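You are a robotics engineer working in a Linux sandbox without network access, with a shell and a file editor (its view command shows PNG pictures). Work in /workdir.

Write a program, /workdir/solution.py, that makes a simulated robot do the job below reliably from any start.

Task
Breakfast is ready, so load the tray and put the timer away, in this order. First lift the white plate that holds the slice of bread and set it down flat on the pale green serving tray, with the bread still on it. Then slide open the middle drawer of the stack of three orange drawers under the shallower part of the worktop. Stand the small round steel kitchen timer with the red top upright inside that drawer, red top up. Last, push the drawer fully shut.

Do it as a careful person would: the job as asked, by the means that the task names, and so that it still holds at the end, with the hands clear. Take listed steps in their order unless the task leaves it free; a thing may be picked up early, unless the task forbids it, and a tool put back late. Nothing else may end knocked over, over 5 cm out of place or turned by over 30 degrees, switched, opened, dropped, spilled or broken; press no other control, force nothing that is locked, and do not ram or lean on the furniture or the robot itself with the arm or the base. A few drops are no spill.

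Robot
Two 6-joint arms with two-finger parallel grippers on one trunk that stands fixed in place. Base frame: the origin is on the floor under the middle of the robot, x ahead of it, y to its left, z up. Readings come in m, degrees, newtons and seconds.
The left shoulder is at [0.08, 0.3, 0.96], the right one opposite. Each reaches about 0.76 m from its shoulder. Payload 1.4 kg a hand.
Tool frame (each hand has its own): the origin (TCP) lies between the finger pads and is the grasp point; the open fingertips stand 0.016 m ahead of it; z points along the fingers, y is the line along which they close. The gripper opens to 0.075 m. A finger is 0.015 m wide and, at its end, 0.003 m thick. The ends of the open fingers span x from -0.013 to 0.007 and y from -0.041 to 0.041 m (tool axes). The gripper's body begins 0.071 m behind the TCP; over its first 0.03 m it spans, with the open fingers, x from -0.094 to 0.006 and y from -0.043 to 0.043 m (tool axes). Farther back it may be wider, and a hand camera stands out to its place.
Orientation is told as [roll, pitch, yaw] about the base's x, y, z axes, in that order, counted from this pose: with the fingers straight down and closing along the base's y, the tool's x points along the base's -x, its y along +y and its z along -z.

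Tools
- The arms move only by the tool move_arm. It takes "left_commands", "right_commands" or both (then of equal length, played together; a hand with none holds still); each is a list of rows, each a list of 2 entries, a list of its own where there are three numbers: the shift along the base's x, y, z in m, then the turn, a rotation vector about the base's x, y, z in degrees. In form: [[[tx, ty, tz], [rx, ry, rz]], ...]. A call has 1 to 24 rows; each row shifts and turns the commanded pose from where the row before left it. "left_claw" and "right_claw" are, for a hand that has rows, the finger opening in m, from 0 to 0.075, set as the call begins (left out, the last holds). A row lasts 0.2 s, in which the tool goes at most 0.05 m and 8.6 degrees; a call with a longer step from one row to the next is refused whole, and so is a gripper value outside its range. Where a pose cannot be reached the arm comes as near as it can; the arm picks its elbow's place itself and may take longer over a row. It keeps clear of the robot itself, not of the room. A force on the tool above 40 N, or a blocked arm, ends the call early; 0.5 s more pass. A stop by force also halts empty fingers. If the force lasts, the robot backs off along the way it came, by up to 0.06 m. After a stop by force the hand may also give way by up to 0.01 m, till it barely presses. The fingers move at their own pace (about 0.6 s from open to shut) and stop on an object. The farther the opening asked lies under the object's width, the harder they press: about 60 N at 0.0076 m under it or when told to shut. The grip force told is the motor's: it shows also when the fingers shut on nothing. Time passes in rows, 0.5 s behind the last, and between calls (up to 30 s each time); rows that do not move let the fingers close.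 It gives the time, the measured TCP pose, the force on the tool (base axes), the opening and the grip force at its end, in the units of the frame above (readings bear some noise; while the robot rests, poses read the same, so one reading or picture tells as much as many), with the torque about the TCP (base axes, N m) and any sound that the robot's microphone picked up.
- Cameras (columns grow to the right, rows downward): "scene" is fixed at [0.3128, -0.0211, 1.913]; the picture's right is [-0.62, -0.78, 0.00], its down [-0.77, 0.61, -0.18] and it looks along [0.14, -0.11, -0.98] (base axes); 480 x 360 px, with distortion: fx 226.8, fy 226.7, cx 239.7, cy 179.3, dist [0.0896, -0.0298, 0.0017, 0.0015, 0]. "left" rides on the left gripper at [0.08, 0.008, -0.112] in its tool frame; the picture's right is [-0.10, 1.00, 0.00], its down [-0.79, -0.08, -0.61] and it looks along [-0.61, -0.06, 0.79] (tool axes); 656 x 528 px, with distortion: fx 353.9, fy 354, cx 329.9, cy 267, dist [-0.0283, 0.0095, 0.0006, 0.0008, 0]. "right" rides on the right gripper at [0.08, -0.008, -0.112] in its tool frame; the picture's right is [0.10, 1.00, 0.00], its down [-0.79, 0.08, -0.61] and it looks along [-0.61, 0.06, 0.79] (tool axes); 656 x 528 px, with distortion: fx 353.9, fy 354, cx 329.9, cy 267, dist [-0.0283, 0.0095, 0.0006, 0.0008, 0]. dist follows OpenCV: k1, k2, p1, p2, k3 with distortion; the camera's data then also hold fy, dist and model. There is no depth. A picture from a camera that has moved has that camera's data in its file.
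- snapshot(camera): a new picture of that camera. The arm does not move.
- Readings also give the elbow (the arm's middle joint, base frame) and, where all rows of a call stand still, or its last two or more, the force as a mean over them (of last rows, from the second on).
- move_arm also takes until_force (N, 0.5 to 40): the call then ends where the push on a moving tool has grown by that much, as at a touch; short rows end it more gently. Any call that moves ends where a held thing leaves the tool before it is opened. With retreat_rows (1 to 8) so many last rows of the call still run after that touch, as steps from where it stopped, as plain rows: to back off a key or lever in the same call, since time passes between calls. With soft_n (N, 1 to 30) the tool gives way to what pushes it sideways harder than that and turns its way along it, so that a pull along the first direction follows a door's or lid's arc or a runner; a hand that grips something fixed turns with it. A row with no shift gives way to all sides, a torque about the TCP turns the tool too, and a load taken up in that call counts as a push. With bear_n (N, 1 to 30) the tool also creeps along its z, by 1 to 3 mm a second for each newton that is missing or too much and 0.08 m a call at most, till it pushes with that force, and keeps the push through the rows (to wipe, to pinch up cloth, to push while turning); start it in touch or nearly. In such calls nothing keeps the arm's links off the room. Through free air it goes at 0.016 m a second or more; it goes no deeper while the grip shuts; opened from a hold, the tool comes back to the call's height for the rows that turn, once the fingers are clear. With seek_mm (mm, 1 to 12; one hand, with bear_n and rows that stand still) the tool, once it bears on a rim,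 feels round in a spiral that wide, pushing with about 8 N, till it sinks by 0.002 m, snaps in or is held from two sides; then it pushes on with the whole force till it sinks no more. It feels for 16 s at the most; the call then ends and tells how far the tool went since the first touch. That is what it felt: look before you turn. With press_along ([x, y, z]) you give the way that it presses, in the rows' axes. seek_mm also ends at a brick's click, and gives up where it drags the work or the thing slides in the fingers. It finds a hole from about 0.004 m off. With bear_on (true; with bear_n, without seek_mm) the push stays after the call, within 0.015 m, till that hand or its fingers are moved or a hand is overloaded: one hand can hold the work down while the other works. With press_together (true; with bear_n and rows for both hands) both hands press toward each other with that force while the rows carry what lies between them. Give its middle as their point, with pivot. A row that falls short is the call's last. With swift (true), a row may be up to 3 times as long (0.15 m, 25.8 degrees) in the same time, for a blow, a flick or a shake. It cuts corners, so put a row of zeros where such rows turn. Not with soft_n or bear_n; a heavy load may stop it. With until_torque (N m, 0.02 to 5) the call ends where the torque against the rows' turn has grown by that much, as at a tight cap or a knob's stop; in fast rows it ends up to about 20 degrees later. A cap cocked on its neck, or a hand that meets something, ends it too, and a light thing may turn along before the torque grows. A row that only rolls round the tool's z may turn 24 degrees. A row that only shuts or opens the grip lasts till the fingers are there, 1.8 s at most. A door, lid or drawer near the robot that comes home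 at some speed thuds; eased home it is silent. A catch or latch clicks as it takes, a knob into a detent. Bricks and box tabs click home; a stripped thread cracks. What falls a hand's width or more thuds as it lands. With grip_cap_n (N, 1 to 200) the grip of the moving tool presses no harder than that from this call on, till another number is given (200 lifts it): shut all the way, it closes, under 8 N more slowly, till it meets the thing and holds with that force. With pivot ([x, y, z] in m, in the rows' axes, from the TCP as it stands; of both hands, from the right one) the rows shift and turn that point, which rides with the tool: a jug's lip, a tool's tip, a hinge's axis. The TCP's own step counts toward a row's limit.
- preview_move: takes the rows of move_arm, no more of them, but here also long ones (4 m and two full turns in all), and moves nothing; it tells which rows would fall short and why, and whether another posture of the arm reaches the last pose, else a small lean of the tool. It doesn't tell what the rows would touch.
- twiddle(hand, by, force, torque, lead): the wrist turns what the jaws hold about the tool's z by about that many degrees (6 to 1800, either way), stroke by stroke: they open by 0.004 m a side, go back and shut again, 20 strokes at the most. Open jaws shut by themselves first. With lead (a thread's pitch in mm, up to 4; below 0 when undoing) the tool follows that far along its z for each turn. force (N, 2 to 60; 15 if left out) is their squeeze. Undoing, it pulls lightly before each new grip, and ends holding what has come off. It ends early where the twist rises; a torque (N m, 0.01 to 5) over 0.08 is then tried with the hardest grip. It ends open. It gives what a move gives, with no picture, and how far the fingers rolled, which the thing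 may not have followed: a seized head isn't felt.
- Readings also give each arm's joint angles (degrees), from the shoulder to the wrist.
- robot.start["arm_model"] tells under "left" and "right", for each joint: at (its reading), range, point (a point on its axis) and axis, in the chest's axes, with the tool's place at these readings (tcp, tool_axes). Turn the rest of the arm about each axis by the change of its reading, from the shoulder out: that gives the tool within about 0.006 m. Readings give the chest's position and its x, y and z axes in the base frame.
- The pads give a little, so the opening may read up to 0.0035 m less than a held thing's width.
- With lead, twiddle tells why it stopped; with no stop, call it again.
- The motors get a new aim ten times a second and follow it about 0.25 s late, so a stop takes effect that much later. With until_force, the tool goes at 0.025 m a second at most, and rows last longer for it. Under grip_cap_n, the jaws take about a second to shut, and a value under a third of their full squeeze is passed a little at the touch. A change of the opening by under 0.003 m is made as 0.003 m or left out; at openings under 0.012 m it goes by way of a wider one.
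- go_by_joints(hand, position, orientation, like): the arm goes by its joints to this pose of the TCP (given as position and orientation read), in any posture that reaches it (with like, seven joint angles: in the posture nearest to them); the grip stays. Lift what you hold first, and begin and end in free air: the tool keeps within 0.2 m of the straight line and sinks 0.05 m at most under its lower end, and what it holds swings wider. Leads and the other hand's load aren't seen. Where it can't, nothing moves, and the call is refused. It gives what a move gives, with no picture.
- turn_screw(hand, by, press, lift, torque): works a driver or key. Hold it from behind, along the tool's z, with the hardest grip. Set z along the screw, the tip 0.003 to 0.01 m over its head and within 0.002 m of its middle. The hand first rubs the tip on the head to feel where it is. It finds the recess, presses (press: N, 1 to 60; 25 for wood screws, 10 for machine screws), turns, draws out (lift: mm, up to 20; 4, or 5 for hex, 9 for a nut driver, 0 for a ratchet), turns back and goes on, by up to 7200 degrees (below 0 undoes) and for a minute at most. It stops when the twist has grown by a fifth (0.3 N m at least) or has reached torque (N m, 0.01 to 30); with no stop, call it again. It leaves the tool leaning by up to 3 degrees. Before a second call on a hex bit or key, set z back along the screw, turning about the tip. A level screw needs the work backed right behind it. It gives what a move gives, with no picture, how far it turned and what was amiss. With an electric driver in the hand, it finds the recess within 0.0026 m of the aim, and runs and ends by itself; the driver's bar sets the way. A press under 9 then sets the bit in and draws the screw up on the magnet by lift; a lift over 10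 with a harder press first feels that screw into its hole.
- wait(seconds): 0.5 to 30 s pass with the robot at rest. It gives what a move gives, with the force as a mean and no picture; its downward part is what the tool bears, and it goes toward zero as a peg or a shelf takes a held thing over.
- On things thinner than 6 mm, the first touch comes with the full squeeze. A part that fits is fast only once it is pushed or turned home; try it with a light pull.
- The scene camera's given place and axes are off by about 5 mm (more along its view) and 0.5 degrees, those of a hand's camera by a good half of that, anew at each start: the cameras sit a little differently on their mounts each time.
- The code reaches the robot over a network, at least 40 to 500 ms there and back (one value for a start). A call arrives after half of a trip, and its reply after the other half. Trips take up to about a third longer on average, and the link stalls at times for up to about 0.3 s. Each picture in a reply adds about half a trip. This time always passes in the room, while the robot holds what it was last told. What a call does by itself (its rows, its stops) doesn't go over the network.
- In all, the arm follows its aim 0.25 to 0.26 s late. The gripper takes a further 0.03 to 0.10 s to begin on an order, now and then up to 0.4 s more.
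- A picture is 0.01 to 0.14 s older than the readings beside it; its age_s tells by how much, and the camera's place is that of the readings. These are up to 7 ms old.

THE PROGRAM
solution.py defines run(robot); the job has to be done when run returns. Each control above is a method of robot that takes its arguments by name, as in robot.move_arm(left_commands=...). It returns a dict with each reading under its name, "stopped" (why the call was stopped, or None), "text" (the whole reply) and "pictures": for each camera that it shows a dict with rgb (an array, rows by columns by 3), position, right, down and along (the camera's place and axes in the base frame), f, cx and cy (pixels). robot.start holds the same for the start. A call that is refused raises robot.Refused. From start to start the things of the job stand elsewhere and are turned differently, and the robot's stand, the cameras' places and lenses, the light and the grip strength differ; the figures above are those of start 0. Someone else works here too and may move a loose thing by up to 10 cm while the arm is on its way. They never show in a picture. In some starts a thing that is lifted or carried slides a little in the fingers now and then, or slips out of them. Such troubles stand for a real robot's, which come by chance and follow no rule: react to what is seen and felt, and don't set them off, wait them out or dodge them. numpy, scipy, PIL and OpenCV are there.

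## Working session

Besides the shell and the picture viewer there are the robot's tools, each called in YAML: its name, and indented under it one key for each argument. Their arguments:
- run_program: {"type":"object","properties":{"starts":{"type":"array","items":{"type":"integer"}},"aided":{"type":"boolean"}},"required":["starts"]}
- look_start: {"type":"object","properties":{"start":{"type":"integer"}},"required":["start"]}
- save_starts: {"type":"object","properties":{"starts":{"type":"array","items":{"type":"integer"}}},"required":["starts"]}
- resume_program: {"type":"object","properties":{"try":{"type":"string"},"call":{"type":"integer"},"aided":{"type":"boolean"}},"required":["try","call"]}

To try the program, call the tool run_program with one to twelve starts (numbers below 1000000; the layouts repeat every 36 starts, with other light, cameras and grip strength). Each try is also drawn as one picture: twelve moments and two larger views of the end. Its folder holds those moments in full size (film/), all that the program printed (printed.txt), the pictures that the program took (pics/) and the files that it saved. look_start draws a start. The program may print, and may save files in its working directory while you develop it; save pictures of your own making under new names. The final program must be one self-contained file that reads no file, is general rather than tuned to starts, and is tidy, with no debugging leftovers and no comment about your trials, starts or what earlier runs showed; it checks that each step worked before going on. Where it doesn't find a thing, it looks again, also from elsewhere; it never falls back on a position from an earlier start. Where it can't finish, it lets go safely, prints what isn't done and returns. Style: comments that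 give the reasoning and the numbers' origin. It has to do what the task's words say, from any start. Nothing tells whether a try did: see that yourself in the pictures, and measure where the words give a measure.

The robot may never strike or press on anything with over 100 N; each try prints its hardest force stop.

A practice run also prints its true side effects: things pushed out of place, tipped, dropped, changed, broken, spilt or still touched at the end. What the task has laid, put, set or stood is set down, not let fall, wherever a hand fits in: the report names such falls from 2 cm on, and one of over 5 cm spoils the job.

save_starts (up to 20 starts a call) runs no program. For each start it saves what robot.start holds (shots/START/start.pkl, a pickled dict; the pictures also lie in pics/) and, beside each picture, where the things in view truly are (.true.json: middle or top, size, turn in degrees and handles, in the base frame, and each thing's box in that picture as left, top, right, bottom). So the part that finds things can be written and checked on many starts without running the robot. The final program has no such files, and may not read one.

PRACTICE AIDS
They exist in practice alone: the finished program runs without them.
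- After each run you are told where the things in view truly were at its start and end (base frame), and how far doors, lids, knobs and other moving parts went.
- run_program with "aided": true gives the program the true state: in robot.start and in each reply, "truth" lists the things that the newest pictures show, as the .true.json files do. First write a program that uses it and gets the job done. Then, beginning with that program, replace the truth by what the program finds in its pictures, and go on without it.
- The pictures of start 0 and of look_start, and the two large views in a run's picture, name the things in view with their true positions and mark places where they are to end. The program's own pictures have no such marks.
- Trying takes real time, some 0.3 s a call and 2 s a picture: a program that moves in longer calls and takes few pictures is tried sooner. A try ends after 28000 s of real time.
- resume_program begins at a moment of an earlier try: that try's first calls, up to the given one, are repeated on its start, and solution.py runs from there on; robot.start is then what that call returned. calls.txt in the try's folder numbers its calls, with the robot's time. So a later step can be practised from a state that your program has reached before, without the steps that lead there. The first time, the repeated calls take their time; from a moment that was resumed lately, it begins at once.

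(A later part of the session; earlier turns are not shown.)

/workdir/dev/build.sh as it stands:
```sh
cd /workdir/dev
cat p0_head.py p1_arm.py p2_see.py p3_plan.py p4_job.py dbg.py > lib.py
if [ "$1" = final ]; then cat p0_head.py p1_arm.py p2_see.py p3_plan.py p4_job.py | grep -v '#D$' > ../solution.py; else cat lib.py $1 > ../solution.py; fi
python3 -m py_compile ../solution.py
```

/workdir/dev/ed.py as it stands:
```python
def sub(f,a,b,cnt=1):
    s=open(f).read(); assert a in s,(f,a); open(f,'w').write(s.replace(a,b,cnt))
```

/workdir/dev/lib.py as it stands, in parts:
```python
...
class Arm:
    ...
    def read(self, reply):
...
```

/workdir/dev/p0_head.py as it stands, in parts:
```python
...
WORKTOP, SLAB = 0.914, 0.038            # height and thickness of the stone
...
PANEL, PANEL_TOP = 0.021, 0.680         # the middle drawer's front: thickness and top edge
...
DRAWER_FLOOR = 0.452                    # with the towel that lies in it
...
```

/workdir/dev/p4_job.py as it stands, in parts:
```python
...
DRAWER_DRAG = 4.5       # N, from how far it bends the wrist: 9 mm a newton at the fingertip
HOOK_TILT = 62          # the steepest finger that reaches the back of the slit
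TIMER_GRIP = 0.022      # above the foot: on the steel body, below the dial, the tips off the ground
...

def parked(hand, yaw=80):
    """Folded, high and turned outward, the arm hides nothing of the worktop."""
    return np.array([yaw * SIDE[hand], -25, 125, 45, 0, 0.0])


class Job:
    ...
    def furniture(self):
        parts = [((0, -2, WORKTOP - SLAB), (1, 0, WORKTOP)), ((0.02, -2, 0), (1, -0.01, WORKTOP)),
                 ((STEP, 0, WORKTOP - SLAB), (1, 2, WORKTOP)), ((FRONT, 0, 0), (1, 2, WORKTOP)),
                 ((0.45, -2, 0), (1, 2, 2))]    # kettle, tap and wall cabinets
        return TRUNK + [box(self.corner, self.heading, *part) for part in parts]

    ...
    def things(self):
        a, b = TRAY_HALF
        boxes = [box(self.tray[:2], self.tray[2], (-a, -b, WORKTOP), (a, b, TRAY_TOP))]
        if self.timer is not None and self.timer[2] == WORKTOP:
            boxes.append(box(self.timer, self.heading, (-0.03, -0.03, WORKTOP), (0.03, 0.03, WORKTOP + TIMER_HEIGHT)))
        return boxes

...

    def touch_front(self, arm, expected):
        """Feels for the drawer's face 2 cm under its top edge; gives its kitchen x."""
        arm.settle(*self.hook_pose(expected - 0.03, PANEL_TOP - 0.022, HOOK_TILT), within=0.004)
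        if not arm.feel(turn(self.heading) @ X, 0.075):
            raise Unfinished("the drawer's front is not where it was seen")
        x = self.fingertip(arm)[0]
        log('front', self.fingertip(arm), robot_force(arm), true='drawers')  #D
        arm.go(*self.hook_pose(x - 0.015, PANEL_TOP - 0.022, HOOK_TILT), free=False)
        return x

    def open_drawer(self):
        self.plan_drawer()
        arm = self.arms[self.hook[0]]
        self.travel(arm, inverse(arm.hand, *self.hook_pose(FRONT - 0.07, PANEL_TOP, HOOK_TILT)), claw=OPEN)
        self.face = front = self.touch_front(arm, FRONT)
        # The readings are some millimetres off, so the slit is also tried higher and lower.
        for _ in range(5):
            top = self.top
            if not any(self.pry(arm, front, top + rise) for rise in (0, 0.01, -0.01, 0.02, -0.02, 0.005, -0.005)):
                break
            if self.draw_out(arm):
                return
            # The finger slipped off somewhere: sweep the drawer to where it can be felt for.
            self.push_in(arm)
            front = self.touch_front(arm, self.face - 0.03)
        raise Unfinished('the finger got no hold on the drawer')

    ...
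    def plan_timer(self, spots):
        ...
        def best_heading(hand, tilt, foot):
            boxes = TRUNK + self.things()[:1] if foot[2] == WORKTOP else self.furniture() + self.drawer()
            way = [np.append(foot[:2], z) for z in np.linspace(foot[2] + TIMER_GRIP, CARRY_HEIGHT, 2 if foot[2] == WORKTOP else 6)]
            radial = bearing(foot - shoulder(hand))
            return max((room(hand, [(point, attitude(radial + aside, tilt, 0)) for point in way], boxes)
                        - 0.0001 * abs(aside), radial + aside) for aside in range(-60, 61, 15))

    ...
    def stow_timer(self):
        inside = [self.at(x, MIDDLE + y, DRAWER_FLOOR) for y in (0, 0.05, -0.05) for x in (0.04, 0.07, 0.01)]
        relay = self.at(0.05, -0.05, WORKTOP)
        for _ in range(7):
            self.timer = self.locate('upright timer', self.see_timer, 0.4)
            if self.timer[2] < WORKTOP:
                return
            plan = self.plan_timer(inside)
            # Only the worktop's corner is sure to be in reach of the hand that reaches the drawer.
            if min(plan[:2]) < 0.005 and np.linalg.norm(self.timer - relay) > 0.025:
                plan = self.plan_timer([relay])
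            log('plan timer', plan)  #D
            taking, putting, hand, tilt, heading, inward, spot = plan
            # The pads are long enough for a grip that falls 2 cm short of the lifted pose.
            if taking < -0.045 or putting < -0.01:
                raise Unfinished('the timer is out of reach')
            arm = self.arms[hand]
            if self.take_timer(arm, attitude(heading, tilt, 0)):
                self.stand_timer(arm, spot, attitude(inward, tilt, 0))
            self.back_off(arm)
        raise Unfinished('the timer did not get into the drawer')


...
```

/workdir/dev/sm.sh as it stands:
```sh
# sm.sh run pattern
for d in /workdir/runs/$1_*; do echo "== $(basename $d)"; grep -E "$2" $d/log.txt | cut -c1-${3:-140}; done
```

```bash
cd /workdir/runs; ls 040_start1009 040_start1009/film; grep -H -E "^\[[0-9]+\] (front|slit|top|plan drawer)" 0[23]*_start*/log.txt 040*/log.txt | awk -F: '{print $1, $2}' | cut -c1-130 | grep -E "front" | awk '!s[$1]++' ; sed -n '/plan drawer/,$p' 040_start1009/log.txt | head -60
```

```text
040_start1009:
calls.txt
film
film.png
log.txt
pics
pics.pkl
printed.txt
solution.py
trace.txt

040_start1009/film:
00_0s.png
01_14s.png
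02_23s.png
03_40s.png
04_51s.png
05_65s.png
06_68s.png
07_84s.png
08_101s.png
09_120s.png
10_141s.png
11_163s.png
026_start0/log.txt [54] front [0.1825 0.2512 0.6532] [-10.5, 1.5, 7.2] [-0.0, 0.0]
026_start20/log.txt [47] front [0.1703 0.2503 0.6544] [-4.8, 0.9, 3.8] [-0.0, 0.0]
026_start4/log.txt [45] front [0.1646 0.2484 0.6574] [-9.2, 2.3, 7.5] [-0.0, 0.0]
027_start1010/log.txt [46] front [0.169  0.2492 0.6554] [-10.4, 0.0, 7.6] [-0.0, 0.0]
027_start1011/log.txt [47] front [0.1641 0.1264 0.6572] [-7.4, 0.0, 4.7] [-0.0, 0.0]
027_start1039/log.txt [47] front [0.1593 0.2502 0.6556] [-14.3, 0.8, 8.8] [-0.0, 0.0]
027_start4/log.txt [45] front [0.1641 0.25   0.6554] [-10.2, 2.6, 9.6] [-0.0, 0.0]
028_start1010/log.txt [50] front [0.1685 0.2483 0.6506] [-14.0, 0.2, 8.9] [-0.0, 0.0]
028_start1013/log.txt [47] front [0.1577 0.2518 0.654 ] [-20.5, -1.4, 10.7] [-0.0, 0.0]
028_start1021/log.txt [56] front [0.18   0.251  0.6544] [-11.6, 0.5, 7.8] [-0.0, 0.0]
028_start1043/log.txt [46] front [0.1628 0.2482 0.6519] [-5.4, 0.8, 3.5] [-0.0, 0.0]
033_start1013/log.txt [16] front [0.1704 0.2498 0.6557] [-15.3, -1.7, 10.7] [-0.0, 0.0]
034_start1013/log.txt [16] front [0.1703 0.2483 0.6545] [-17.0, -1.8, 11.3] [-0.0, 0.0]
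035_start1013/log.txt [16] front [0.17   0.2499 0.6541] [-15.5, -0.5, 10.2] [-0.0, 0.0]
036_start1013/log.txt [16] front [0.1702 0.2495 0.6542] [-18.5, -0.9, 9.7] [-0.0, 0.0]
037_start1043/log.txt [13] front [0.163  0.2492 0.653 ] [-9.0, -1.1, 6.9] [-0.0, 0.0]
038_start1013/log.txt [16] front [0.1699 0.2487 0.6546] [-15.5, -1.1, 10.2] [-0.0, 0.0]
039_start1043/log.txt [13] front [0.1624 0.25   0.6548] [-7.2, -0.9, 6.6] [-0.0, 0.0]
040_start1009/log.txt [39] front [0.1509 0.2483 0.6545] [-7.5, -2.4, 6.9] [-0.0, 0.0]
040_start1010/log.txt [50] front [0.1674 0.248  0.6536] [-11.5, 0.1, 8.5] [-0.0, 0.0]
040_start1013/log.txt [42] front [0.1573 0.2522 0.6546] [-15.5, -1.0, 7.3] [-0.0, 0.0]
040_start1032/log.txt [43] front [0.1604 0.2503 0.6509] [-9.8, -0.2, 8.5] [-0.0, 0.0]
040_start1043/log.txt [48] front [0.1627 0.251  0.653 ] [-9.4, -0.8, 8.1] [-0.0, 0.0]
[33] plan drawer ('left', 0.24900000000000003, 90) 0.0334 
[33] pull 0.37 10 
[33] travel left [ 40.  78.  96. -49. -36. -67.] direct 
[36]       feel 0.003 0.0025 [0.5719 0.5222 0.6314] [-3.8 -1.6  3.4] 
[37]       feel 0.006 0.0061 [0.5755 0.5224 0.6316] [-4.1 -1.5  3.2] 
[38]       feel 0.009 0.0062 [0.5756 0.5222 0.6311] [-5.4 -2.7  6. ] 
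[39]       feel 0.012 0.0064 [0.5758 0.5222 0.6294] [-7.5 -2.4  6.9] 
[39] front [0.1509 0.2483 0.6545] [-7.5, -2.4, 6.9] [-0.0, 0.0]
[46]       feel 0.003 0.002 [0.5693 0.5249 0.6656] [-5.7 -4.2  6.4] 
[47]       feel 0.006 0.006 [0.5735 0.525  0.6657] [-3.3 -2.2  3.2] 
[48]       feel 0.009 0.0085 [0.5757 0.5247 0.6643] [-3.  -1.5  2.4] 
[49]       feel 0.012 0.0089 [0.576  0.5245 0.6638] [-7.8 -2.4  6.2] 
[50]       feel 0.015 0.0094 [0.5759 0.5243 0.6619] [-9.8 -4.   8.5] 
[50] slit [0.1508 0.2505 0.6872] -0.0001 [-9.8, -4.0, 8.5] [-0.0, 0.0]
[55]       feel 0.003 0.0044 [0.5711 0.5233 0.6772] [-2.2 -0.8  4.3] 
[56]       feel 0.006 0.0068 [0.5733 0.5231 0.6765] [-4.3 -1.4  4.2] 
[57]       feel 0.009 0.0091 [0.5759 0.5227 0.6769] [-4.4 -1.7  3.5] 
[58]       feel 0.012 0.0097 [0.5761 0.5226 0.6755] [-8.2 -3.   6.3] 
[59]       feel 0.015 0.0104 [0.5764 0.5228 0.6741] [-10.3  -2.7   7.7] 
[60]       feel 0.018 0.0106 [0.5764 0.5228 0.6733] [-11.6  -2.8   8.7] 
[60] slit [0.151  0.2487 0.699 ] 0.0001 [-11.6, -2.8, 8.7] [-0.0, 0.0]
[64]       feel 0.003 0.0027 [0.571  0.5206 0.6559] [-5.7 -2.8  7.1] 
[65]       feel 0.006 0.0058 [0.5742 0.5211 0.6556] [-3.8 -2.3  4.1] 
[66]       feel 0.009 0.0073 [0.5756 0.521  0.6551] [-6.7 -2.7  4. ] 
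[67]       feel 0.012 0.0081 [0.576  0.5211 0.6535] [-7.7 -3.1  7.9] 
[68]       feel 0.015 0.0087 [0.576  0.5212 0.6514] [-12.5  -3.4   9. ] 
[68] slit [0.151  0.2473 0.6767] 0.0001 [-12.5, -3.4, 9.0] [-0.0, 0.0]
[73]       feel 0.003 0.0034 [0.5703 0.5238 0.6868] [-1.7 -0.6 -0.4] 
[74]       feel 0.006 0.0066 [0.5739 0.5245 0.6876] [-3.8 -1.9  4.2] 
[75]       feel 0.009 0.0094 [0.5766 0.5247 0.6868] [-4.  -2.2  3.1] 
[76]       feel 0.012 0.0095 [0.5767 0.5244 0.6867] [-7.9 -3.4  5.8] 
[77]       feel 0.015 0.0101 [0.5772 0.5242 0.6862] [-11.1  -3.    6.8] 
[78]       feel 0.018 0.0105 [0.5774 0.5243 0.6857] [-15.7  -4.5  12.2] 
[78] slit [0.1518 0.2503 0.7116] 0.001 [-15.7, -4.5, 12.2] [-0.0, 0.0]
[82]       feel 0.003 0.0032 [0.5707 0.5214 0.6465] [-5.7 -2.6  7.3] 
[83]       feel 0.006 0.0061 [0.5738 0.5217 0.6467] [-3.4 -2.1  4. ] 
[84]       feel 0.009 0.008 [0.5755 0.5216 0.6455] [-5.6 -1.7  4.5] 
[85]       feel 0.012 0.0086 [0.5757 0.5214 0.6442] [-7.8 -3.6  7.3] 
[86]       feel 0.015 0.0093 [0.5759 0.5215 0.6423] [-10.2  -2.5   7.7] 
[86] slit [0.1509 0.2477 0.6676] -0.0 [-10.2, -2.5, 7.7] [-0.0, 0.0]
[91]       feel 0.003 0.0048 [0.5715 0.5238 0.672 ] [-4.4 -1.   3.8] 
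[92]       feel 0.006 0.0076 [0.5741 0.5228 0.6712] [-2.9 -2.5  4.2] 
[93]       feel 0.009 0.0092 [0.5756 0.5234 0.6705] [-6.  -1.6  3.9] 
[94]       feel 0.012 0.0101 [0.5762 0.5233 0.6692] [-8.5 -2.7  6.8] 
[95]       feel 0.015 0.0105 [0.576  0.5233 0.6672] [-7.4 -0.8  6.4] 
[96]       feel 0.018 0.0112 [0.5765 0.5234 0.6662] [-11.4  -1.4   7.9] 
[96] slit [0.1513 0.2496 0.6916] 0.0004 [-11.4, -1.4, 7.9] [-0.0, 0.0]
[103]       feel 0.003 0.004 [0.5713 0.5217 0.6631] [-2.7 -2.   3.7] 
[104]       feel 0.006 0.0073 [0.5747 0.5222 0.6631] [-4.4 -2.5  5.6] 
[105]       feel 0.009 0.0088 [0.5759 0.5219 0.6618] [-6.2 -1.6  4.2] 
[106]       feel 0.012 0.0093 [0.576  0.5221 0.6603] [-5.8  0.5  2.3] 
[107]       feel 0.015 0.0099 [0.5762 0.5219 0.6589] [-9.8 -2.9  7.9] 
[107] slit [0.1509 0.2477 0.6845] 0.0001 [-9.8, -2.9, 7.9] [-0.0, 0.0]
[108] travel left [ 80. -25. 125.  45.   0.   0.] direct 
```

View /workdir/runs/040_start1009/film/09_120s.png

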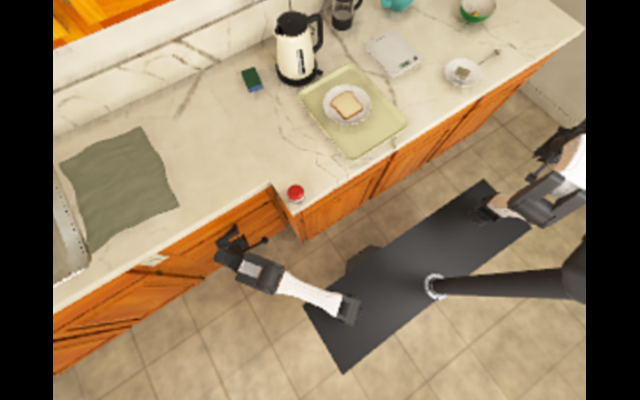

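```bash
cd /workdir/runs; grep -H -E "^\[[0-9]+\] (front|slit|top)" 02[678]_start*/log.txt 040*/log.txt | cut -c1-110 | awk '{k=$1; sub(/:.*/,"",k); n[k]++; if(n[k]<=5) print}' | head -90; grep -H "centre" 040*/log.txt 028*/log.txt 027*/log.txt| awk -F: '{a[$1]=$0} END{for(k in a) print a[k]}' | sort
```

```text
026_start0/log.txt:[54] front [0.1825 0.2512 0.6532] [-10.5, 1.5, 7.2] [-0.0, 0.0]
026_start0/log.txt:[70] slit [0.2039 0.2497 0.6808] 0.0213 [-11.9, 1.0, 7.7] [0.0, -0.0]
026_start0/log.txt:[71] top [0.2025 0.2493 0.6798] [1.4, -0.6, 4.8] [0.0, -0.0]
026_start0/log.txt:[122] front [0.1825 0.249  0.6536] [-9.9, 0.7, 6.0] [-0.0, -0.0]
026_start0/log.txt:[141] slit [0.204  0.2489 0.6829] 0.0215 [-14.4, 1.7, 8.1] [0.0, -0.0]
026_start20/log.txt:[47] front [0.1703 0.2503 0.6544] [-4.8, 0.9, 3.8] [-0.0, 0.0]
026_start20/log.txt:[66] slit [0.1917 0.2474 0.6853] 0.0214 [-13.9, 1.6, 8.5] [0.0, 0.0]
026_start20/log.txt:[67] top [0.1911 0.2469 0.6844] [1.1, -3.4, 1.3] [0.0, 0.0]
026_start20/log.txt:[117] front [0.1712 0.2504 0.6541] [-9.5, 1.0, 2.2] [-0.0, -0.0]
026_start20/log.txt:[136] slit [0.1922 0.2476 0.687 ] 0.021 [-11.6, 1.0, 7.1] [0.0, -0.0]
026_start4/log.txt:[45] front [0.1646 0.2484 0.6574] [-9.2, 2.3, 7.5] [-0.0, 0.0]
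026_start4/log.txt:[57] slit [0.1654 0.2483 0.6869] 0.0008 [-14.7, 3.1, 10.9] [-0.0, 0.0]
026_start4/log.txt:[72] slit [0.1862 0.2494 0.6916] 0.0216 [-15.4, 3.9, 9.3] [0.0, -0.0]
026_start4/log.txt:[73] top [0.1852 0.2486 0.6918] [0.8, -1.1, -1.2] [0.0, -0.0]
026_start4/log.txt:[121] front [0.1649 0.2496 0.6561] [-10.9, 1.1, 8.3] [-0.0, -0.0]
027_start1010/log.txt:[46] front [0.169  0.2492 0.6554] [-10.4, 0.0, 7.6] [-0.0, 0.0]
027_start1010/log.txt:[56] slit [0.1698 0.2505 0.678 ] 0.0008 [-14.1, -0.6, 7.4] [-0.0, 0.0]
027_start1010/log.txt:[74] slit [0.1902 0.2504 0.7006] 0.0212 [-0.3, -0.4, 0.0] [0.0001, -0.0]
027_start1010/log.txt:[75] top [0.19   0.2502 0.6981] [-3.2, -0.9, 2.1] [0.0002, -0.0]
027_start1010/log.txt:[127] front [0.1699 0.2508 0.6499] [-10.9, -0.2, 6.1] [-0.0, -0.0]
027_start1011/log.txt:[47] front [0.1641 0.1264 0.6572] [-7.4, 0.0, 4.7] [-0.0, 0.0]
027_start1011/log.txt:[59] slit [0.1648 0.1277 0.6884] 0.0006 [-9.7, 0.2, 5.7] [-0.0, 0.0]
027_start1011/log.txt:[78] slit [0.1859 0.1268 0.693 ] 0.0218 [-9.5, 0.3, 6.0] [0.0, 0.0]
027_start1011/log.txt:[79] top [0.1843 0.1285 0.6925] [2.2, 0.2, 1.0] [0.0, 0.0]
027_start1011/log.txt:[161] front [0.1647 0.1268 0.6573] [-4.2, 2.0, 1.0] [-0.0, -0.0]
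027_start1039/log.txt:[47] front [0.1593 0.2502 0.6556] [-14.3, 0.8, 8.8] [-0.0, 0.0]
027_start1039/log.txt:[58] slit [0.1598 0.2471 0.6878] 0.0005 [-13.2, -0.9, 6.6] [-0.0, 0.0]
027_start1039/log.txt:[75] slit [0.1807 0.2491 0.6933] 0.0214 [-21.2, 1.0, 10.2] [0.0, 0.0]
027_start1039/log.txt:[76] top [0.1801 0.2484 0.6931] [8.3, -1.3, -4.1] [0.0001, 0.0]
027_start1039/log.txt:[128] front [0.1597 0.2518 0.6574] [-21.3, 0.1, 11.9] [-0.0, -0.0]
027_start4/log.txt:[45] front [0.1641 0.25   0.6554] [-10.2, 2.6, 9.6] [-0.0, 0.0]
027_start4/log.txt:[56] slit [0.1658 0.2475 0.6907] 0.0017 [-11.4, 2.4, 6.0] [-0.0, 0.0]
027_start4/log.txt:[74] slit [0.1856 0.2465 0.6922] 0.0215 [-9.9, 2.7, 7.1] [0.0, -0.0]
027_start4/log.txt:[75] top [0.1844 0.2468 0.6908] [1.0, -1.5, 5.2] [0.0, -0.0]
027_start4/log.txt:[156] front [0.1647 0.252  0.6559] [-11.9, 1.6, 8.5] [-0.0, -0.0]
028_start1010/log.txt:[50] front [0.1685 0.2483 0.6506] [-14.0, 0.2, 8.9] [-0.0, 0.0]
028_start1010/log.txt:[62] slit [0.1688 0.2507 0.6752] 0.0003 [-12.9, 0.4, 8.6] [-0.0, 0.0]
028_start1010/log.txt:[74] slit [0.1696 0.2502 0.6974] 0.0011 [-23.8, -2.5, 13.4] [-0.0, 0.0]
028_start1010/log.txt:[86] slit [0.169  0.2505 0.6607] 0.0004 [-14.7, -1.2, 7.2] [-0.0, 0.0]
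028_start1010/log.txt:[104] slit [0.1889 0.2506 0.6997] 0.0204 [-18.2, -0.1, 8.7] [-0.0, -0.0]
028_start1013/log.txt:[47] front [0.1577 0.2518 0.654 ] [-20.5, -1.4, 10.7] [-0.0, 0.0]
028_start1013/log.txt:[65] slit [0.1788 0.2537 0.6823] 0.021 [-21.3, -1.0, 10.8] [0.0, -0.0]
028_start1013/log.txt:[66] top [0.1771 0.253  0.6813] [4.7, 0.2, -0.3] [0.0001, -0.0]
028_start1013/log.txt:[119] front [0.1583 0.2501 0.6589] [-26.5, -2.9, 15.0] [-0.0, -0.0]
028_start1013/log.txt:[136] slit [0.1781 0.2516 0.6825] 0.0198 [-16.7, -0.3, 10.9] [0.0, -0.0]
028_start1021/log.txt:[56] front [0.18   0.251  0.6544] [-11.6, 0.5, 7.8] [-0.0, 0.0]
028_start1021/log.txt:[67] slit [0.1805 0.2464 0.6915] 0.0005 [-15.5, 0.7, 7.9] [0.0, -0.0]
028_start1021/log.txt:[76] slit [0.1803 0.2496 0.6983] 0.0002 [-17.1, 2.0, 10.1] [0.0, -0.0]
028_start1021/log.txt:[94] slit [0.2015 0.2479 0.6743] 0.0215 [-17.1, 2.1, 11.3] [0.0, -0.0]
028_start1021/log.txt:[95] top [0.1997 0.2489 0.6709] [2.3, -1.1, -0.2] [0.0001, -0.0]
028_start1043/log.txt:[46] front [0.1628 0.2482 0.6519] [-5.4, 0.8, 3.5] [-0.0, 0.0]
028_start1043/log.txt:[58] slit [0.1631 0.2489 0.6826] 0.0003 [-10.6, -0.5, 7.4] [-0.0, 0.0]
028_start1043/log.txt:[70] slit [0.1638 0.2491 0.6994] 0.0009 [-15.8, -2.1, 11.6] [-0.0, 0.0]
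028_start1043/log.txt:[78] slit [0.1626 0.2481 0.6729] -0.0002 [-7.0, 0.5, 6.3] [-0.0, 0.0]
028_start1043/log.txt:[94] slit [0.1829 0.2501 0.7018] 0.0201 [-11.5, -0.5, 7.6] [-0.0, -0.0]
040_start1009/log.txt:[39] front [0.1509 0.2483 0.6545] [-7.5, -2.4, 6.9] [-0.0, 0.0]
040_start1009/log.txt:[50] slit [0.1508 0.2505 0.6872] -0.0001 [-9.8, -4.0, 8.5] [-0.0, 0.0]
040_start1009/log.txt:[60] slit [0.151  0.2487 0.699 ] 0.0001 [-11.6, -2.8, 8.7] [-0.0, 0.0]
040_start1009/log.txt:[68] slit [0.151  0.2473 0.6767] 0.0001 [-12.5, -3.4, 9.0] [-0.0, 0.0]
040_start1009/log.txt:[78] slit [0.1518 0.2503 0.7116] 0.001 [-15.7, -4.5, 12.2] [-0.0, 0.0]
040_start1010/log.txt:[50] front [0.1674 0.248  0.6536] [-11.5, 0.1, 8.5] [-0.0, 0.0]
040_start1010/log.txt:[62] slit [0.1678 0.2505 0.6819] 0.0005 [-14.1, -1.2, 8.5] [-0.0, 0.0]
040_start1010/log.txt:[80] slit [0.1883 0.2538 0.699 ] 0.0209 [-24.8, -2.1, 14.2] [0.0, -0.0]
040_start1010/log.txt:[81] top [0.1867 0.2489 0.6985] False [4.7, 0.6, -1.3] [0.0007, -0.0]
040_start1010/log.txt:[90] top [0.1853 0.2467 0.6929] True [-6.0, 0.1, 6.9] [0.0114, -0.0]
040_start1013/log.txt:[42] front [0.1573 0.2522 0.6546] [-15.5, -1.0, 7.3] [-0.0, 0.0]
040_start1013/log.txt:[60] slit [0.1784 0.2517 0.6827] 0.0211 [-17.1, -0.5, 9.4] [0.0, -0.0]
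040_start1013/log.txt:[61] top [0.1761 0.2506 0.6813] False [4.0, 0.0, -0.1] [0.0001, -0.0]
040_start1013/log.txt:[71] top [0.1756 0.2483 0.6785] False [-0.5, 0.5, 3.4] [0.0076, -0.0]
040_start1013/log.txt:[80] top [0.1738 0.2488 0.6756] True [-2.5, -1.1, 6.1] [0.0156, -0.0]
040_start1032/log.txt:[43] front [0.1604 0.2503 0.6509] [-9.8, -0.2, 8.5] [-0.0, 0.0]
040_start1032/log.txt:[53] slit [0.1602 0.2496 0.691 ] -0.0002 [-14.3, -1.7, 12.9] [-0.0, 0.0]
040_start1032/log.txt:[64] slit [0.1608 0.2498 0.6961] 0.0004 [-11.8, -0.4, 9.5] [-0.0, 0.0]
040_start1032/log.txt:[72] slit [0.1604 0.2487 0.6783] 0.0 [-8.3, -1.0, 7.3] [-0.0, 0.0]
040_start1032/log.txt:[88] slit [0.1801 0.2481 0.7111] 0.0197 [-19.3, -2.5, 14.4] [-0.0, -0.0]
040_start1043/log.txt:[48] front [0.1627 0.251  0.653 ] [-9.4, -0.8, 8.1] [-0.0, 0.0]
040_start1043/log.txt:[60] slit [0.163  0.2471 0.6836] 0.0003 [-11.7, 0.0, 8.9] [-0.0, 0.0]
040_start1043/log.txt:[77] slit [0.1838 0.2476 0.701 ] 0.0211 [-14.2, -1.3, 11.1] [0.0, 0.0]
040_start1043/log.txt:[78] top [0.1833 0.2479 0.7007] False [0.0, -2.1, -0.3] [0.0, -0.0]
040_start1043/log.txt:[87] top [0.1804 0.249  0.6918] True [-1.5, 1.0, 5.6] [0.0167, -0.0]
027_start1009/log.txt:[16]    centre [0.6385 0.1443 0.9535] 
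027_start1010/log.txt:[16]    centre [ 0.7329 -0.0482  0.9257] 
027_start1011/log.txt:[16]    centre [ 0.4182 -0.5033  0.9312] 
027_start1032/log.txt:[75]    centre [ 0.7066 -0.0126  0.9449] 
027_start1039/log.txt:[16]    centre [ 0.7423 -0.166   0.9131] 
027_start4/log.txt:[16]    centre [ 0.6491 -0.254   0.9327] 
028_start1009/log.txt:[16]    centre [0.6416 0.1444 0.9569] 
028_start1010/log.txt:[16]    centre [ 0.7591 -0.0574  0.9363] 
028_start1013/log.txt:[16]    centre [ 0.7515 -0.0613  0.9306] 
028_start1021/log.txt:[16]    centre [ 0.7154 -0.2017  0.9219] 
028_start1032/log.txt:[16]    centre [ 0.6973 -0.0035  0.9475] 
028_start1043/log.txt:[15]    centre [ 0.6592 -0.0601  0.9214] 
040_start1009/log.txt:[16]    centre [0.638  0.1431 0.9564] 
040_start1010/log.txt:[16]    centre [ 0.7601 -0.0596  0.9367] 
040_start1013/log.txt:[16]    centre [ 0.7516 -0.0617  0.93  ] 
040_start1032/log.txt:[16]    centre [ 0.7069 -0.0031  0.9417] 
040_start1043/log.txt:[16]    centre [ 0.6665 -0.0568  0.9278] 
```

```bash
cd /workdir/dev; cat > /tmp/e.py <<'EOF'
from ed import sub
f='p4_job.py'
sub(f,'''def parked(hand, yaw=80):''','''def on_worktop(foot):
    return foot[2] > (WORKTOP + DRAWER_FLOOR) / 2


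def parked(hand, yaw=80):''')
sub(f,"self.timer is not None and self.timer[2] == WORKTOP","self.timer is not None and on_worktop(self.timer)")
sub(f,"if foot[2] == WORKTOP else self.furniture()","if on_worktop(foot) else self.furniture()")
sub(f,"2 if foot[2] == WORKTOP else 6","2 if on_worktop(foot) else 6")
sub(f,"if self.timer[2] < WORKTOP:","if not on_worktop(self.timer):")
sub(f,'''HOOK_TILT = 62 ''','''# The finger enters the slit within a band of 12 mm, and the readings' height is up to 4 cm off.
SLIT_TRIES = 0.01 * np.array([0, 1, -1, 2, -2, 3, -3, 4, 0.5, -0.5, 1.5, -1.5, 2.5, -2.5, 3.5])
HOOK_TILT = 62 ''')
sub(f,'''        # The readings are some millimetres off, so the slit is also tried higher and lower.
        for _ in range(5):''','''        self.top = PANEL_TOP + 0.01     # the links sag, so the readings mostly run high
        for _ in range(5):''')
sub(f,"for rise in (0, 0.01, -0.01, 0.02, -0.02, 0.005, -0.005)","for rise in SLIT_TRIES")
s=open(f).read()
a=s.index("    def touch_front"); b=s.index("    def open_drawer")
t=s[a:b].replace("PANEL_TOP - 0.022","PANEL_TOP - 0.03").replace("2 cm under","3 cm under")
open(f,'w').write(s[:a]+t+s[b:])
EOF
PYTHONPATH=. python3 /tmp/e.py && bash build.sh
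```

```text
(no output)
```

run_program:
  starts: [1009,1032,1013,1011,1008,1012,1021,1028]
  aided: true

```text
start 1009: the program ran to its end; ended at 315 s after 188 calls; force stops 0; side effects: none; picture: runs/041_start1009/film.png
truly, at the start (base frame, m): side plate middle [0.65, 0.14, 0.924], turned -90.0 degrees; serving tray top [0.689, -0.156, 0.917], turned -178.0 degrees; linen drawer middle [0.813, 0.542, 0.535], slid to 0.0 (shut 0.0, open 0.4); dial middle [0.495, 0.24, 0.962], turned to 0.0 degrees (shut 0.0, open 355.0); serving tray middle [0.689, -0.156, 0.923], turned -179.0 degrees; tea drawer middle [0.657, -0.49, 0.767], slid to 0.0 (shut 0.0, open 0.4); slice of bread middle [0.649, 0.14, 0.927]; saucer middle [0.57, -0.65, 0.924], turned -90.0 degrees; tea bag middle [0.57, -0.65, 0.924], turned -90.0 degrees; tea bag middle [0.57, -0.65, 0.932], turned -65.0 degrees; utensil drawer middle [0.657, 0.017, 0.767], slid to 0.0 (shut 0.0, open 0.4)
truly, at the end (base frame, m): side plate middle [0.718, -0.15, 0.927], turned -107.0 degrees; serving tray top [0.689, -0.156, 0.917], turned -178.0 degrees; linen drawer middle [0.813, 0.542, 0.535], slid to -0.0 (shut 0.0, open 0.4); kitchen timer middle [0.867, 0.517, 0.47], turned -54.0 degrees
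truly, parts that move: linen drawer slides from 0 (shut) to 400 (open) mm: 0 at the start, 0 to 370 on the way, -0 at the end; dial turns from 0 (shut) to 355 (open) degrees: 0 at the start, 0 to 0 on the way, 0 at the end; tea drawer slides from 0 (shut) to 400 (open) mm: 0 at the start, 0 to 0 on the way, 0 at the end; utensil drawer slides from 0 (shut) to 400 (open) mm: 0 at the start, 0 to 0 on the way, 0 at the end; kettle switch turns from 0 (shut) to 14 (open) degrees: 0 at the start, 0 to 0 on the way, 0 at the end; kettle lid turns from 0 (shut) to 82 (open) degrees: -0 at the start, -0 to -0 on the way, -0 at the end; cutlery drawer slides from 0 (shut) to 400 (open) mm: 0 at the start, 0 to 0 on the way, -0 at the end; disposal switch turns from -7 (shut) to 7 (open) degrees: -7 at the start, -7 to -7 on the way, -7 at the end

start 1032: the program ran to its end; ended at 317 s after 203 calls; force stops 0; side effects: none; picture: runs/041_start1032/film.png
truly, at the start (base frame, m): side plate middle [0.7, -0.01, 0.924], turned -90.0 degrees; serving tray top [0.717, -0.342, 0.917], turned -170.0 degrees; linen drawer middle [0.863, 0.392, 0.535], slid to 0.0 (shut 0.0, open 0.4); kitchen timer middle [0.545, 0.09, 0.931], turned -90.0 degrees; dial middle [0.545, 0.09, 0.962], turned to 0.0 degrees (shut 0.0, open 355.0); serving tray middle [0.717, -0.342, 0.923], turned -172.0 degrees; utensil drawer middle [0.707, -0.133, 0.767], slid to 0.0 (shut 0.0, open 0.4); slice of bread middle [0.699, -0.01, 0.927]
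truly, at the end (base frame, m): side plate middle [0.749, -0.326, 0.927], turned -105.0 degrees; serving tray top [0.717, -0.342, 0.917], turned -171.0 degrees; linen drawer middle [0.863, 0.392, 0.535], slid to 0.0 (shut 0.0, open 0.4); kitchen timer middle [0.912, 0.387, 0.47], turned -57.0 degrees
truly, parts that move: linen drawer slides from 0 (shut) to 400 (open) mm: 0 at the start, 0 to 373.6 on the way, 0 at the end; dial turns from 0 (shut) to 355 (open) degrees: 0 at the start, 0 to 0 on the way, 0 at the end; utensil drawer slides from 0 (shut) to 400 (open) mm: 0 at the start, 0 to 0 on the way, 0 at the end; tea drawer slides from 0 (shut) to 400 (open) mm: 0 at the start, 0 to 0 on the way, 0 at the end; kettle switch turns from 0 (shut) to 14 (open) degrees: 0 at the start, 0 to 0 on the way, 0 at the end; kettle lid turns from 0 (shut) to 82 (open) degrees: -0 at the start, -0 to -0 on the way, -0 at the end; cutlery drawer slides from 0 (shut) to 400 (open) mm: 0 at the start, 0 to 0 on the way, -0 at the end; disposal switch turns from -7 (shut) to 7 (open) degrees: -7 at the start, -7 to -7 on the way, -7 at the end

start 1013: the program ran to its end; ended at 365 s after 205 calls; force stops 0; side effects: none; picture: runs/041_start1013/film.png
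truly, at the start (base frame, m): side plate middle [0.75, -0.06, 0.924], turned -90.0 degrees; serving tray top [0.75, -0.387, 0.917], turned 8.0 degrees; linen drawer middle [0.913, 0.342, 0.535], slid to 0.0 (shut 0.0, open 0.4); kitchen timer middle [0.595, 0.04, 0.931], turned -90.0 degrees; dial middle [0.595, 0.04, 0.962], turned to 0.0 degrees (shut 0.0, open 355.0); serving tray middle [0.75, -0.387, 0.923], turned 7.0 degrees; utensil drawer middle [0.757, -0.183, 0.767], slid to 0.0 (shut 0.0, open 0.4); slice of bread middle [0.749, -0.06, 0.927]
truly, at the end (base frame, m): side plate middle [0.784, -0.384, 0.927], turned -106.0 degrees; serving tray top [0.75, -0.387, 0.917], turned 8.0 degrees; linen drawer middle [0.913, 0.342, 0.535], slid to -0.0 (shut 0.0, open 0.4); kitchen timer middle [0.967, 0.328, 0.47], turned -14.0 degrees
truly, parts that move: linen drawer slides from 0 (shut) to 400 (open) mm: 0 at the start, 0 to 378.1 on the way, -0 at the end; dial turns from 0 (shut) to 355 (open) degrees: 0 at the start, 0 to 4.6 on the way, 1 at the end; utensil drawer slides from 0 (shut) to 400 (open) mm: 0 at the start, 0 to 0 on the way, 0 at the end; kettle switch turns from 0 (shut) to 14 (open) degrees: 0 at the start, 0 to 0 on the way, 0 at the end; kitchen scale tare button slides from 0 (shut) to 2 (open) mm: -0 at the start, -0 to -0 on the way, -0 at the end; disposal switch turns from -7 (shut) to 7 (open) degrees: -7 at the start, -7 to -7 on the way, -7 at the end; cutlery drawer slides from 0 (shut) to 400 (open) mm: 0 at the start, 0 to 0 on the way, -0 at the end

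start 1011: the program ran to its end; ended at 295 s after 166 calls; force stops 0; side effects: none; picture: runs/041_start1011/film.png
truly, at the start (base frame, m): side plate middle [0.417, -0.502, 0.924], turned -135.0 degrees; serving tray top [0.24, -0.735, 0.917], turned -43.0 degrees; linen drawer middle [0.816, -0.333, 0.535], slid to 0.0 (shut 0.0, open 0.4); kitchen timer middle [0.378, -0.322, 0.931], turned -135.0 degrees; serving tray middle [0.24, -0.735, 0.923], turned -44.0 degrees; utensil drawer middle [0.335, -0.595, 0.767], slid to 0.0 (shut 0.0, open 0.4); slice of bread middle [0.416, -0.502, 0.927]; kettle switch middle [0.4, -0.877, 0.952], turned to 0.0 degrees (shut 0.0, open 14.0); dial middle [0.378, -0.322, 0.962], turned to 0.0 degrees (shut 0.0, open 355.0); kettle middle [0.485, -0.929, 1.028], turned -135.0 degrees; kettle base middle [0.508, -0.907, 0.925], turned -135.0 degrees; tea drawer middle [-0.024, -0.953, 0.767], slid to 0.0 (shut 0.0, open 0.4)
truly, at the end (base frame, m): side plate middle [0.284, -0.766, 0.927], turned -145.0 degrees; serving tray top [0.24, -0.735, 0.917], turned -43.0 degrees; linen drawer middle [0.816, -0.333, 0.535], slid to 0.0 (shut 0.0, open 0.4); serving tray middle [0.24, -0.735, 0.923], turned -44.0 degrees; slice of bread middle [0.284, -0.766, 0.93]; utensil drawer middle [0.335, -0.595, 0.767], slid to 0.0 (shut 0.0, open 0.4); kettle switch middle [0.4, -0.877, 0.952], turned to 0.0 degrees (shut 0.0, open 14.0)
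truly, parts that move: linen drawer slides from 0 (shut) to 400 (open) mm: 0 at the start, 0 to 372.7 on the way, 0 at the end; utensil drawer slides from 0 (shut) to 400 (open) mm: 0 at the start, 0 to 0 on the way, 0 at the end; kettle switch turns from 0 (shut) to 14 (open) degrees: 0 at the start, 0 to 0 on the way, 0 at the end; dial turns from 0 (shut) to 355 (open) degrees: 0 at the start, 0 to 0 on the way, 0 at the end; tea drawer slides from 0 (shut) to 400 (open) mm: 0 at the start, 0 to 0 on the way, 0 at the end; kettle lid turns from 0 (shut) to 82 (open) degrees: -0 at the start, -0 to -0 on the way, -0 at the end; cutlery drawer slides from 0 (shut) to 400 (open) mm: 0 at the start, 0 to 0 on the way, -0 at the end; disposal switch turns from -7 (shut) to 7 (open) degrees: -7 at the start, -7 to -7 on the way, -7 at the end

start 1008: the program ran to its end; ended at 410 s after 236 calls; force stops 0; side effects: none; picture: runs/041_start1008/film.png
truly, at the start (base frame, m): side plate middle [0.7, -0.21, 0.924], turned -90.0 degrees; serving tray top [0.69, -0.5, 0.917], turned 6.0 degrees; linen drawer middle [0.863, 0.192, 0.535], slid to 0.0 (shut 0.0, open 0.4); kitchen timer middle [0.545, -0.11, 0.931], turned -90.0 degrees; dial middle [0.545, -0.11, 0.962], turned to 0.0 degrees (shut 0.0, open 355.0); slice of bread middle [0.699, -0.21, 0.927]; utensil drawer middle [0.707, -0.333, 0.767], slid to 0.0 (shut 0.0, open 0.4); serving tray middle [0.69, -0.5, 0.923], turned 5.0 degrees
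truly, at the end (base frame, m): side plate middle [0.722, -0.494, 0.927], turned -104.0 degrees; serving tray top [0.69, -0.5, 0.917], turned 6.0 degrees; linen drawer middle [0.863, 0.192, 0.535], slid to 0.0 (shut 0.0, open 0.4); kitchen timer middle [0.924, 0.185, 0.47], turned -86.0 degrees
truly, parts that move: linen drawer slides from 0 (shut) to 400 (open) mm: 0 at the start, 0 to 370.9 on the way, 0 at the end; dial turns from 0 (shut) to 355 (open) degrees: 0 at the start, 0 to 0.6 on the way, 0.6 at the end; utensil drawer slides from 0 (shut) to 400 (open) mm: 0 at the start, 0 to 0 on the way, 0 at the end; kettle switch turns from 0 (shut) to 14 (open) degrees: 0 at the start, 0 to 0 on the way, 0 at the end; disposal switch turns from -7 (shut) to 7 (open) degrees: -7 at the start, -7 to -7 on the way, -7 at the end; cutlery drawer slides from 0 (shut) to 400 (open) mm: 0 at the start, 0 to 0 on the way, -0 at the end

start 1012: the program ran to its end; ended at 297 s after 170 calls; force stops 0; side effects: none; picture: runs/041_start1012/film.png
truly, at the start (base frame, m): side plate middle [0.65, -0.26, 0.924], turned -90.0 degrees; serving tray top [0.643, -0.574, 0.917], turned 5.0 degrees; linen drawer middle [0.813, 0.142, 0.535], slid to 0.0 (shut 0.0, open 0.4); kitchen timer middle [0.495, -0.16, 0.931], turned -90.0 degrees; dial middle [0.495, -0.16, 0.962], turned to 0.0 degrees (shut 0.0, open 355.0); slice of bread middle [0.649, -0.26, 0.927]; utensil drawer middle [0.657, -0.383, 0.767], slid to 0.0 (shut 0.0, open 0.4); serving tray middle [0.643, -0.574, 0.923], turned 4.0 degrees
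truly, at the end (base frame, m): side plate middle [0.676, -0.568, 0.927], turned -106.0 degrees; serving tray top [0.643, -0.574, 0.917], turned 5.0 degrees; linen drawer middle [0.813, 0.142, 0.535], slid to 0.0 (shut 0.0, open 0.4); kitchen timer middle [0.868, 0.147, 0.47], turned -78.0 degrees
truly, parts that move: linen drawer slides from 0 (shut) to 400 (open) mm: 0 at the start, 0 to 340 on the way, 0 at the end; dial turns from 0 (shut) to 355 (open) degrees: 0 at the start, 0 to 0.9 on the way, 0.9 at the end; utensil drawer slides from 0 (shut) to 400 (open) mm: 0 at the start, 0 to 0 on the way, 0 at the end; kettle switch turns from 0 (shut) to 14 (open) degrees: 0 at the start, 0 to 0 on the way, 0 at the end; kitchen scale tare button slides from 0 (shut) to 2 (open) mm: -0 at the start, -0 to -0 on the way, -0 at the end; disposal switch turns from -7 (shut) to 7 (open) degrees: -7 at the start, -7 to -7 on the way, -7 at the end; cutlery drawer slides from 0 (shut) to 400 (open) mm: 0 at the start, 0 to 0 on the way, -0 at the end; pan drawer slides from 0 (shut) to 400 (open) mm: 0 at the start, 0 to 0 on the way, 0 at the end

start 1021: the program ran to its end; ended at 354 s after 203 calls; force stops 0; side effects: none; picture: runs/041_start1021/film.png
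truly, at the start (base frame, m): side plate middle [0.7, -0.21, 0.924], turned -90.0 degrees; serving tray top [0.711, -0.534, 0.917], turned 13.0 degrees; linen drawer middle [0.863, 0.192, 0.535], slid to 0.0 (shut 0.0, open 0.4); kitchen timer middle [0.545, -0.11, 0.931], turned -90.0 degrees; dial middle [0.545, -0.11, 0.962], turned to 0.0 degrees (shut 0.0, open 355.0); slice of bread middle [0.699, -0.21, 0.927]; utensil drawer middle [0.707, -0.333, 0.767], slid to 0.0 (shut 0.0, open 0.4); serving tray middle [0.711, -0.534, 0.923], turned 12.0 degrees
truly, at the end (base frame, m): side plate middle [0.742, -0.531, 0.927], turned -98.0 degrees; serving tray top [0.711, -0.534, 0.917], turned 13.0 degrees; linen drawer middle [0.497, 0.192, 0.535], slid to 0.3657 (shut 0.0, open 0.4); kitchen timer middle [0.54, -0.117, 0.931], turned -89.0 degrees; inside of the linen drawer top [0.544, 0.192, 0.449], turned -90.0 degrees
truly, parts that move: linen drawer slides from 0 (shut) to 400 (open) mm: 0 at the start, 0 to 367.1 on the way, 365.7 at the end; dial turns from 0 (shut) to 355 (open) degrees: 0 at the start, 0 to 0.8 on the way, 0.8 at the end; utensil drawer slides from 0 (shut) to 400 (open) mm: 0 at the start, 0 to 0 on the way, 0 at the end; kettle switch turns from 0 (shut) to 14 (open) degrees: 0 at the start, 0 to 0 on the way, 0 at the end; kitchen scale tare button slides from 0 (shut) to 2 (open) mm: -0 at the start, -0 to -0 on the way, -0 at the end; kettle lid turns from 0 (shut) to 82 (open) degrees: -0 at the start, -0 to -0 on the way, -0 at the end; cutlery drawer slides from 0 (shut) to 400 (open) mm: 0 at the start, 0 to 0 on the way, -0 at the end
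Not done: timer in the drawer, drawer shut (the timer found nothing to stand on).

start 1028: the program ran to its end; ended at 329 s after 176 calls; force stops 0; side effects: none; picture: runs/041_start1028/film.png
truly, at the start (base frame, m): side plate middle [0.6, -0.26, 0.924], turned -90.0 degrees; serving tray top [0.634, -0.606, 0.917], turned 5.0 degrees; linen drawer middle [0.763, 0.142, 0.535], slid to 0.0 (shut 0.0, open 0.4); kitchen timer middle [0.445, -0.16, 0.931], turned -90.0 degrees; dial middle [0.445, -0.16, 0.962], turned to 0.0 degrees (shut 0.0, open 355.0); disposal switch middle [0.58, 0.433, 0.77], turned to -7.0 degrees (shut -7.0, open 7.0); slice of bread middle [0.599, -0.26, 0.927]; utensil drawer middle [0.607, -0.383, 0.767], slid to 0.0 (shut 0.0, open 0.4); cutlery drawer middle [0.766, 0.142, 0.767], slid to 0.0 (shut 0.0, open 0.4); serving tray middle [0.634, -0.606, 0.923], turned 4.0 degrees
truly, at the end (base frame, m): side plate middle [0.669, -0.596, 0.927], turned -107.0 degrees; serving tray top [0.634, -0.606, 0.917], turned 5.0 degrees; linen drawer middle [0.763, 0.142, 0.535], slid to 0.0 (shut 0.0, open 0.4); kitchen timer middle [0.754, 0.167, 0.47], turned 2.0 degrees; inside of the linen drawer top [0.81, 0.142, 0.449], turned -90.0 degrees
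truly, parts that move: linen drawer slides from 0 (shut) to 400 (open) mm: 0 at the start, 0 to 283.7 on the way, 0 at the end; dial turns from 0 (shut) to 355 (open) degrees: 0 at the start, 0 to 0.3 on the way, 0.3 at the end; disposal switch turns from -7 (shut) to 7 (open) degrees: -7 at the start, -7 to -7 on the way, -7 at the end; utensil drawer slides from 0 (shut) to 400 (open) mm: 0 at the start, 0 to 0 on the way, 0 at the end; cutlery drawer slides from 0 (shut) to 400 (open) mm: 0 at the start, 0 to 0 on the way, -0 at the end; kettle switch turns from 0 (shut) to 14 (open) degrees: 0 at the start, 0 to 0 on the way, 0 at the end; tea drawer slides from 0 (shut) to 400 (open) mm: 0 at the start, 0 to 0 on the way, 0 at the end; kitchen scale tare button slides from 0 (shut) to 2 (open) mm: -0 at the start, -0 to -0 on the way, -0 at the end
```

```bash
cd /workdir/runs; for s in 1021 1013; do echo == $s; sed -n '/plan timer/,$p' 041_start$s/log.txt | grep -v '  feel' | cut -c1-190 | head -32; done; sed -n '/in hand/,$p' 041_start1021/log.txt | grep feel | awk 'NR%4==1' | head -20; bash ../dev/sm.sh 041 'TXT|STOP'
```

```text
== 1021
[131] plan timer (0.028255264221564127, 0.037, 'left', 50, -40.243759628371095, -43.221275202099854, array([0.542 , 0.1868, 0.452 ])) 
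[131] travel left [-40.  32.  59.  39.  -0.   0.] direct 
[136] cap [ 0.5507 -0.1035  0.9498] [ 0.492  -0.0611  1.0009] 72.794 | [0.545, -0.11, 0.931] tilt 0
[138] cap [ 0.5529 -0.1062  0.9528] [ 0.5065 -0.0651  0.9622] 74.9173 | [0.545, -0.11, 0.931] tilt 0
[140] cap [ 0.5569 -0.1151  0.9577] [ 0.5269 -0.0858  0.9422] 65.6624 | [0.545, -0.11, 0.931] tilt 0
[141] round [-0.1714 -1.7917  2.3472] 52.5529 | [0.545, -0.11, 0.931] tilt 0
[142] grip 0.0608 [ 0.5508 -0.1108  0.9196] | [0.542, -0.114, 0.931] tilt 0
[143] carry 0.0608 [ 0.55   -0.1103  0.9445] [ 0.0328 -0.7216  0.9608 -1.681  -0.2132  0.0109] | [0.54, -0.114, 0.956] tilt 1
[144] carry 0.0608 [0.5406 0.1878 0.9483] [ 0.0185 -0.396   0.2352 -1.2449 -0.5106  0.096 ] | [0.533, 0.188, 0.961] tilt 2
[145] carry 0.0608 [0.5447 0.1874 0.5451] [ 0.0185 -0.1457  0.0872 -0.6926 -0.0977 -0.1104] | [0.538, 0.189, 0.561] tilt 2
[146] in hand None 
[196] floor [ 0.55   -0.1126  0.9196] | [0.54, -0.117, 0.931] tilt 0
[198] let go [ 0.5507 -0.1133  0.92  ] | [0.54, -0.117, 0.931] tilt 0
[199] off [ 0.5419 -0.1051  1.0019] | [0.54, -0.117, 0.931] tilt 0
[201] travel left [ 80. -25. 125.  45.   0.   0.] direct 
== 1013
[119] plan timer (0.04, 0.034561341601910434, 'left', 46, -25.968018289338517, 48.94360402181277, array([0.5747, 0.3355, 0.452 ])) 
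[119] travel left [-26.  29.  60.  45.   0.  -0.] direct 
[123] cap [0.5946 0.0387 0.958 ] [0.5413 0.0632 1.0085] 73.5152 | [0.595, 0.04, 0.931] tilt 0
[126] cap [0.5958 0.0406 0.9599] [0.547  0.0614 0.9778] 78.2627 | [0.595, 0.04, 0.931] tilt 0
[131] cap [0.6067 0.0325 0.9614] [0.5719 0.0493 0.9571] 73.0765 | [0.595, 0.04, 0.931] tilt 0
[132] round [ 7.0199 -3.1427 13.4321] 64.53 | [0.595, 0.04, 0.931] tilt 0
[133] grip 0.0605 [0.6022 0.0354 0.9373] | [0.594, 0.04, 0.931] tilt 0
[137] carry 0.0605 [0.6106 0.0315 0.9834] [-0.3973 -4.      4.     -3.7533 -0.025  -0.572 ] | [0.602, 0.035, 0.976] tilt 3
[141] carry 0.0605 [0.5789 0.3361 0.9769] [-0.131  -3.8047  4.     -3.5013 -0.0855 -0.3066] | [0.569, 0.328, 0.97] tilt 3
[143] carry 0.0605 [0.575  0.3374 0.5436] [-0.131  -1.0373  4.     -4.     -0.1162 -0.235 ] | [0.565, 0.329, 0.538] tilt 3
[144] in hand [-0.0025 -0.0078  0.0064] 
[166] floor [0.5928 0.3355 0.4752] | [0.584, 0.329, 0.47] tilt 3
[168] let go [0.6008 0.3354 0.477 ] | [0.589, 0.328, 0.47] tilt 0
[169] off [0.593  0.3234 0.5595] | [0.589, 0.328, 0.47] tilt 0
[170] travel left [ 80. -25. 125.  45.   0.   0.] direct 
[172] locate upright timer [0.5994 0.3159 0.452 ] 0.86 
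[172] travel left [ -1.  16. 152.  -7.  -0.  91.] direct 
[180] half shut [0.0722 0.251  0.6352] [0.1542, -0.0]
[184] before [-0.041   0.2489  0.6638] [0.1541, -0.0]
[186] pushed [0.1313 0.2521 0.659 ] [0.0257, -0.0]
[188] TXT heard: thud 
[188] home [0.1584 0.2527 0.6576] [-30.5, 0.2, 16.8] [-0.0, -0.0]
[201] front [0.1576 0.2491 0.6482] [-15.0, -0.2, 8.7] [-0.0, -0.0]
[203] travel left [ 80. -25. 125.  45.   0.   0.] direct 
[147]       feel 0.003 0.0032 [0.5441 0.1873 0.5419] [-2.6 -0.4  2.6] 
[151]       feel 0.015 0.0146 [0.5465 0.1871 0.5305] [-2.4 -0.6  2.7] 
[155]       feel 0.027 0.0278 [0.5439 0.1861 0.5173] [-4.   0.6  5. ] 
[159]       feel 0.039 0.0396 [0.5426 0.1867 0.5055] [-3.2  0.5  1.4] 
[163]       feel 0.051 0.0507 [0.544  0.1864 0.4944] [-2.6  0.6  2.4] 
[167]       feel 0.063 0.0632 [0.5442 0.1868 0.4819] [-2.8  0.3  2.2] 
[171]       feel 0.075 0.075 [0.5444 0.1868 0.4701] [-3.5  0.6  3.9] 
[175]       feel 0.087 0.0873 [0.5433 0.1871 0.4578] [-1.6  0.7  2.2] 
[179]       feel 0.099 0.0916 [0.5509 0.1827 0.4535] [-8.4  2.  11.2] 
[185]       feel 0.012 0.0102 [ 0.5475 -0.1102  0.9451] [ 4.4 -2.9 -0.6] 
[189]       feel 0.024 0.0219 [ 0.5472 -0.1099  0.9334] [ 1.8 -1.9 -0.5] 
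[193]       feel 0.036 0.0329 [ 0.547  -0.1098  0.9224] [ 1.6 -1.7  1.2] 
== 041_start1008
== 041_start1009
== 041_start1011
[160] TXT heard: thud 
== 041_start1012
== 041_start1013
[115] TXT left hand out of reach, approached as far as the arm can: row 1 (row 1: the arm can't take that pose from this posture; short by 0
[188] TXT heard: thud 
== 041_start1021
== 041_start1028
== 041_start1032
```

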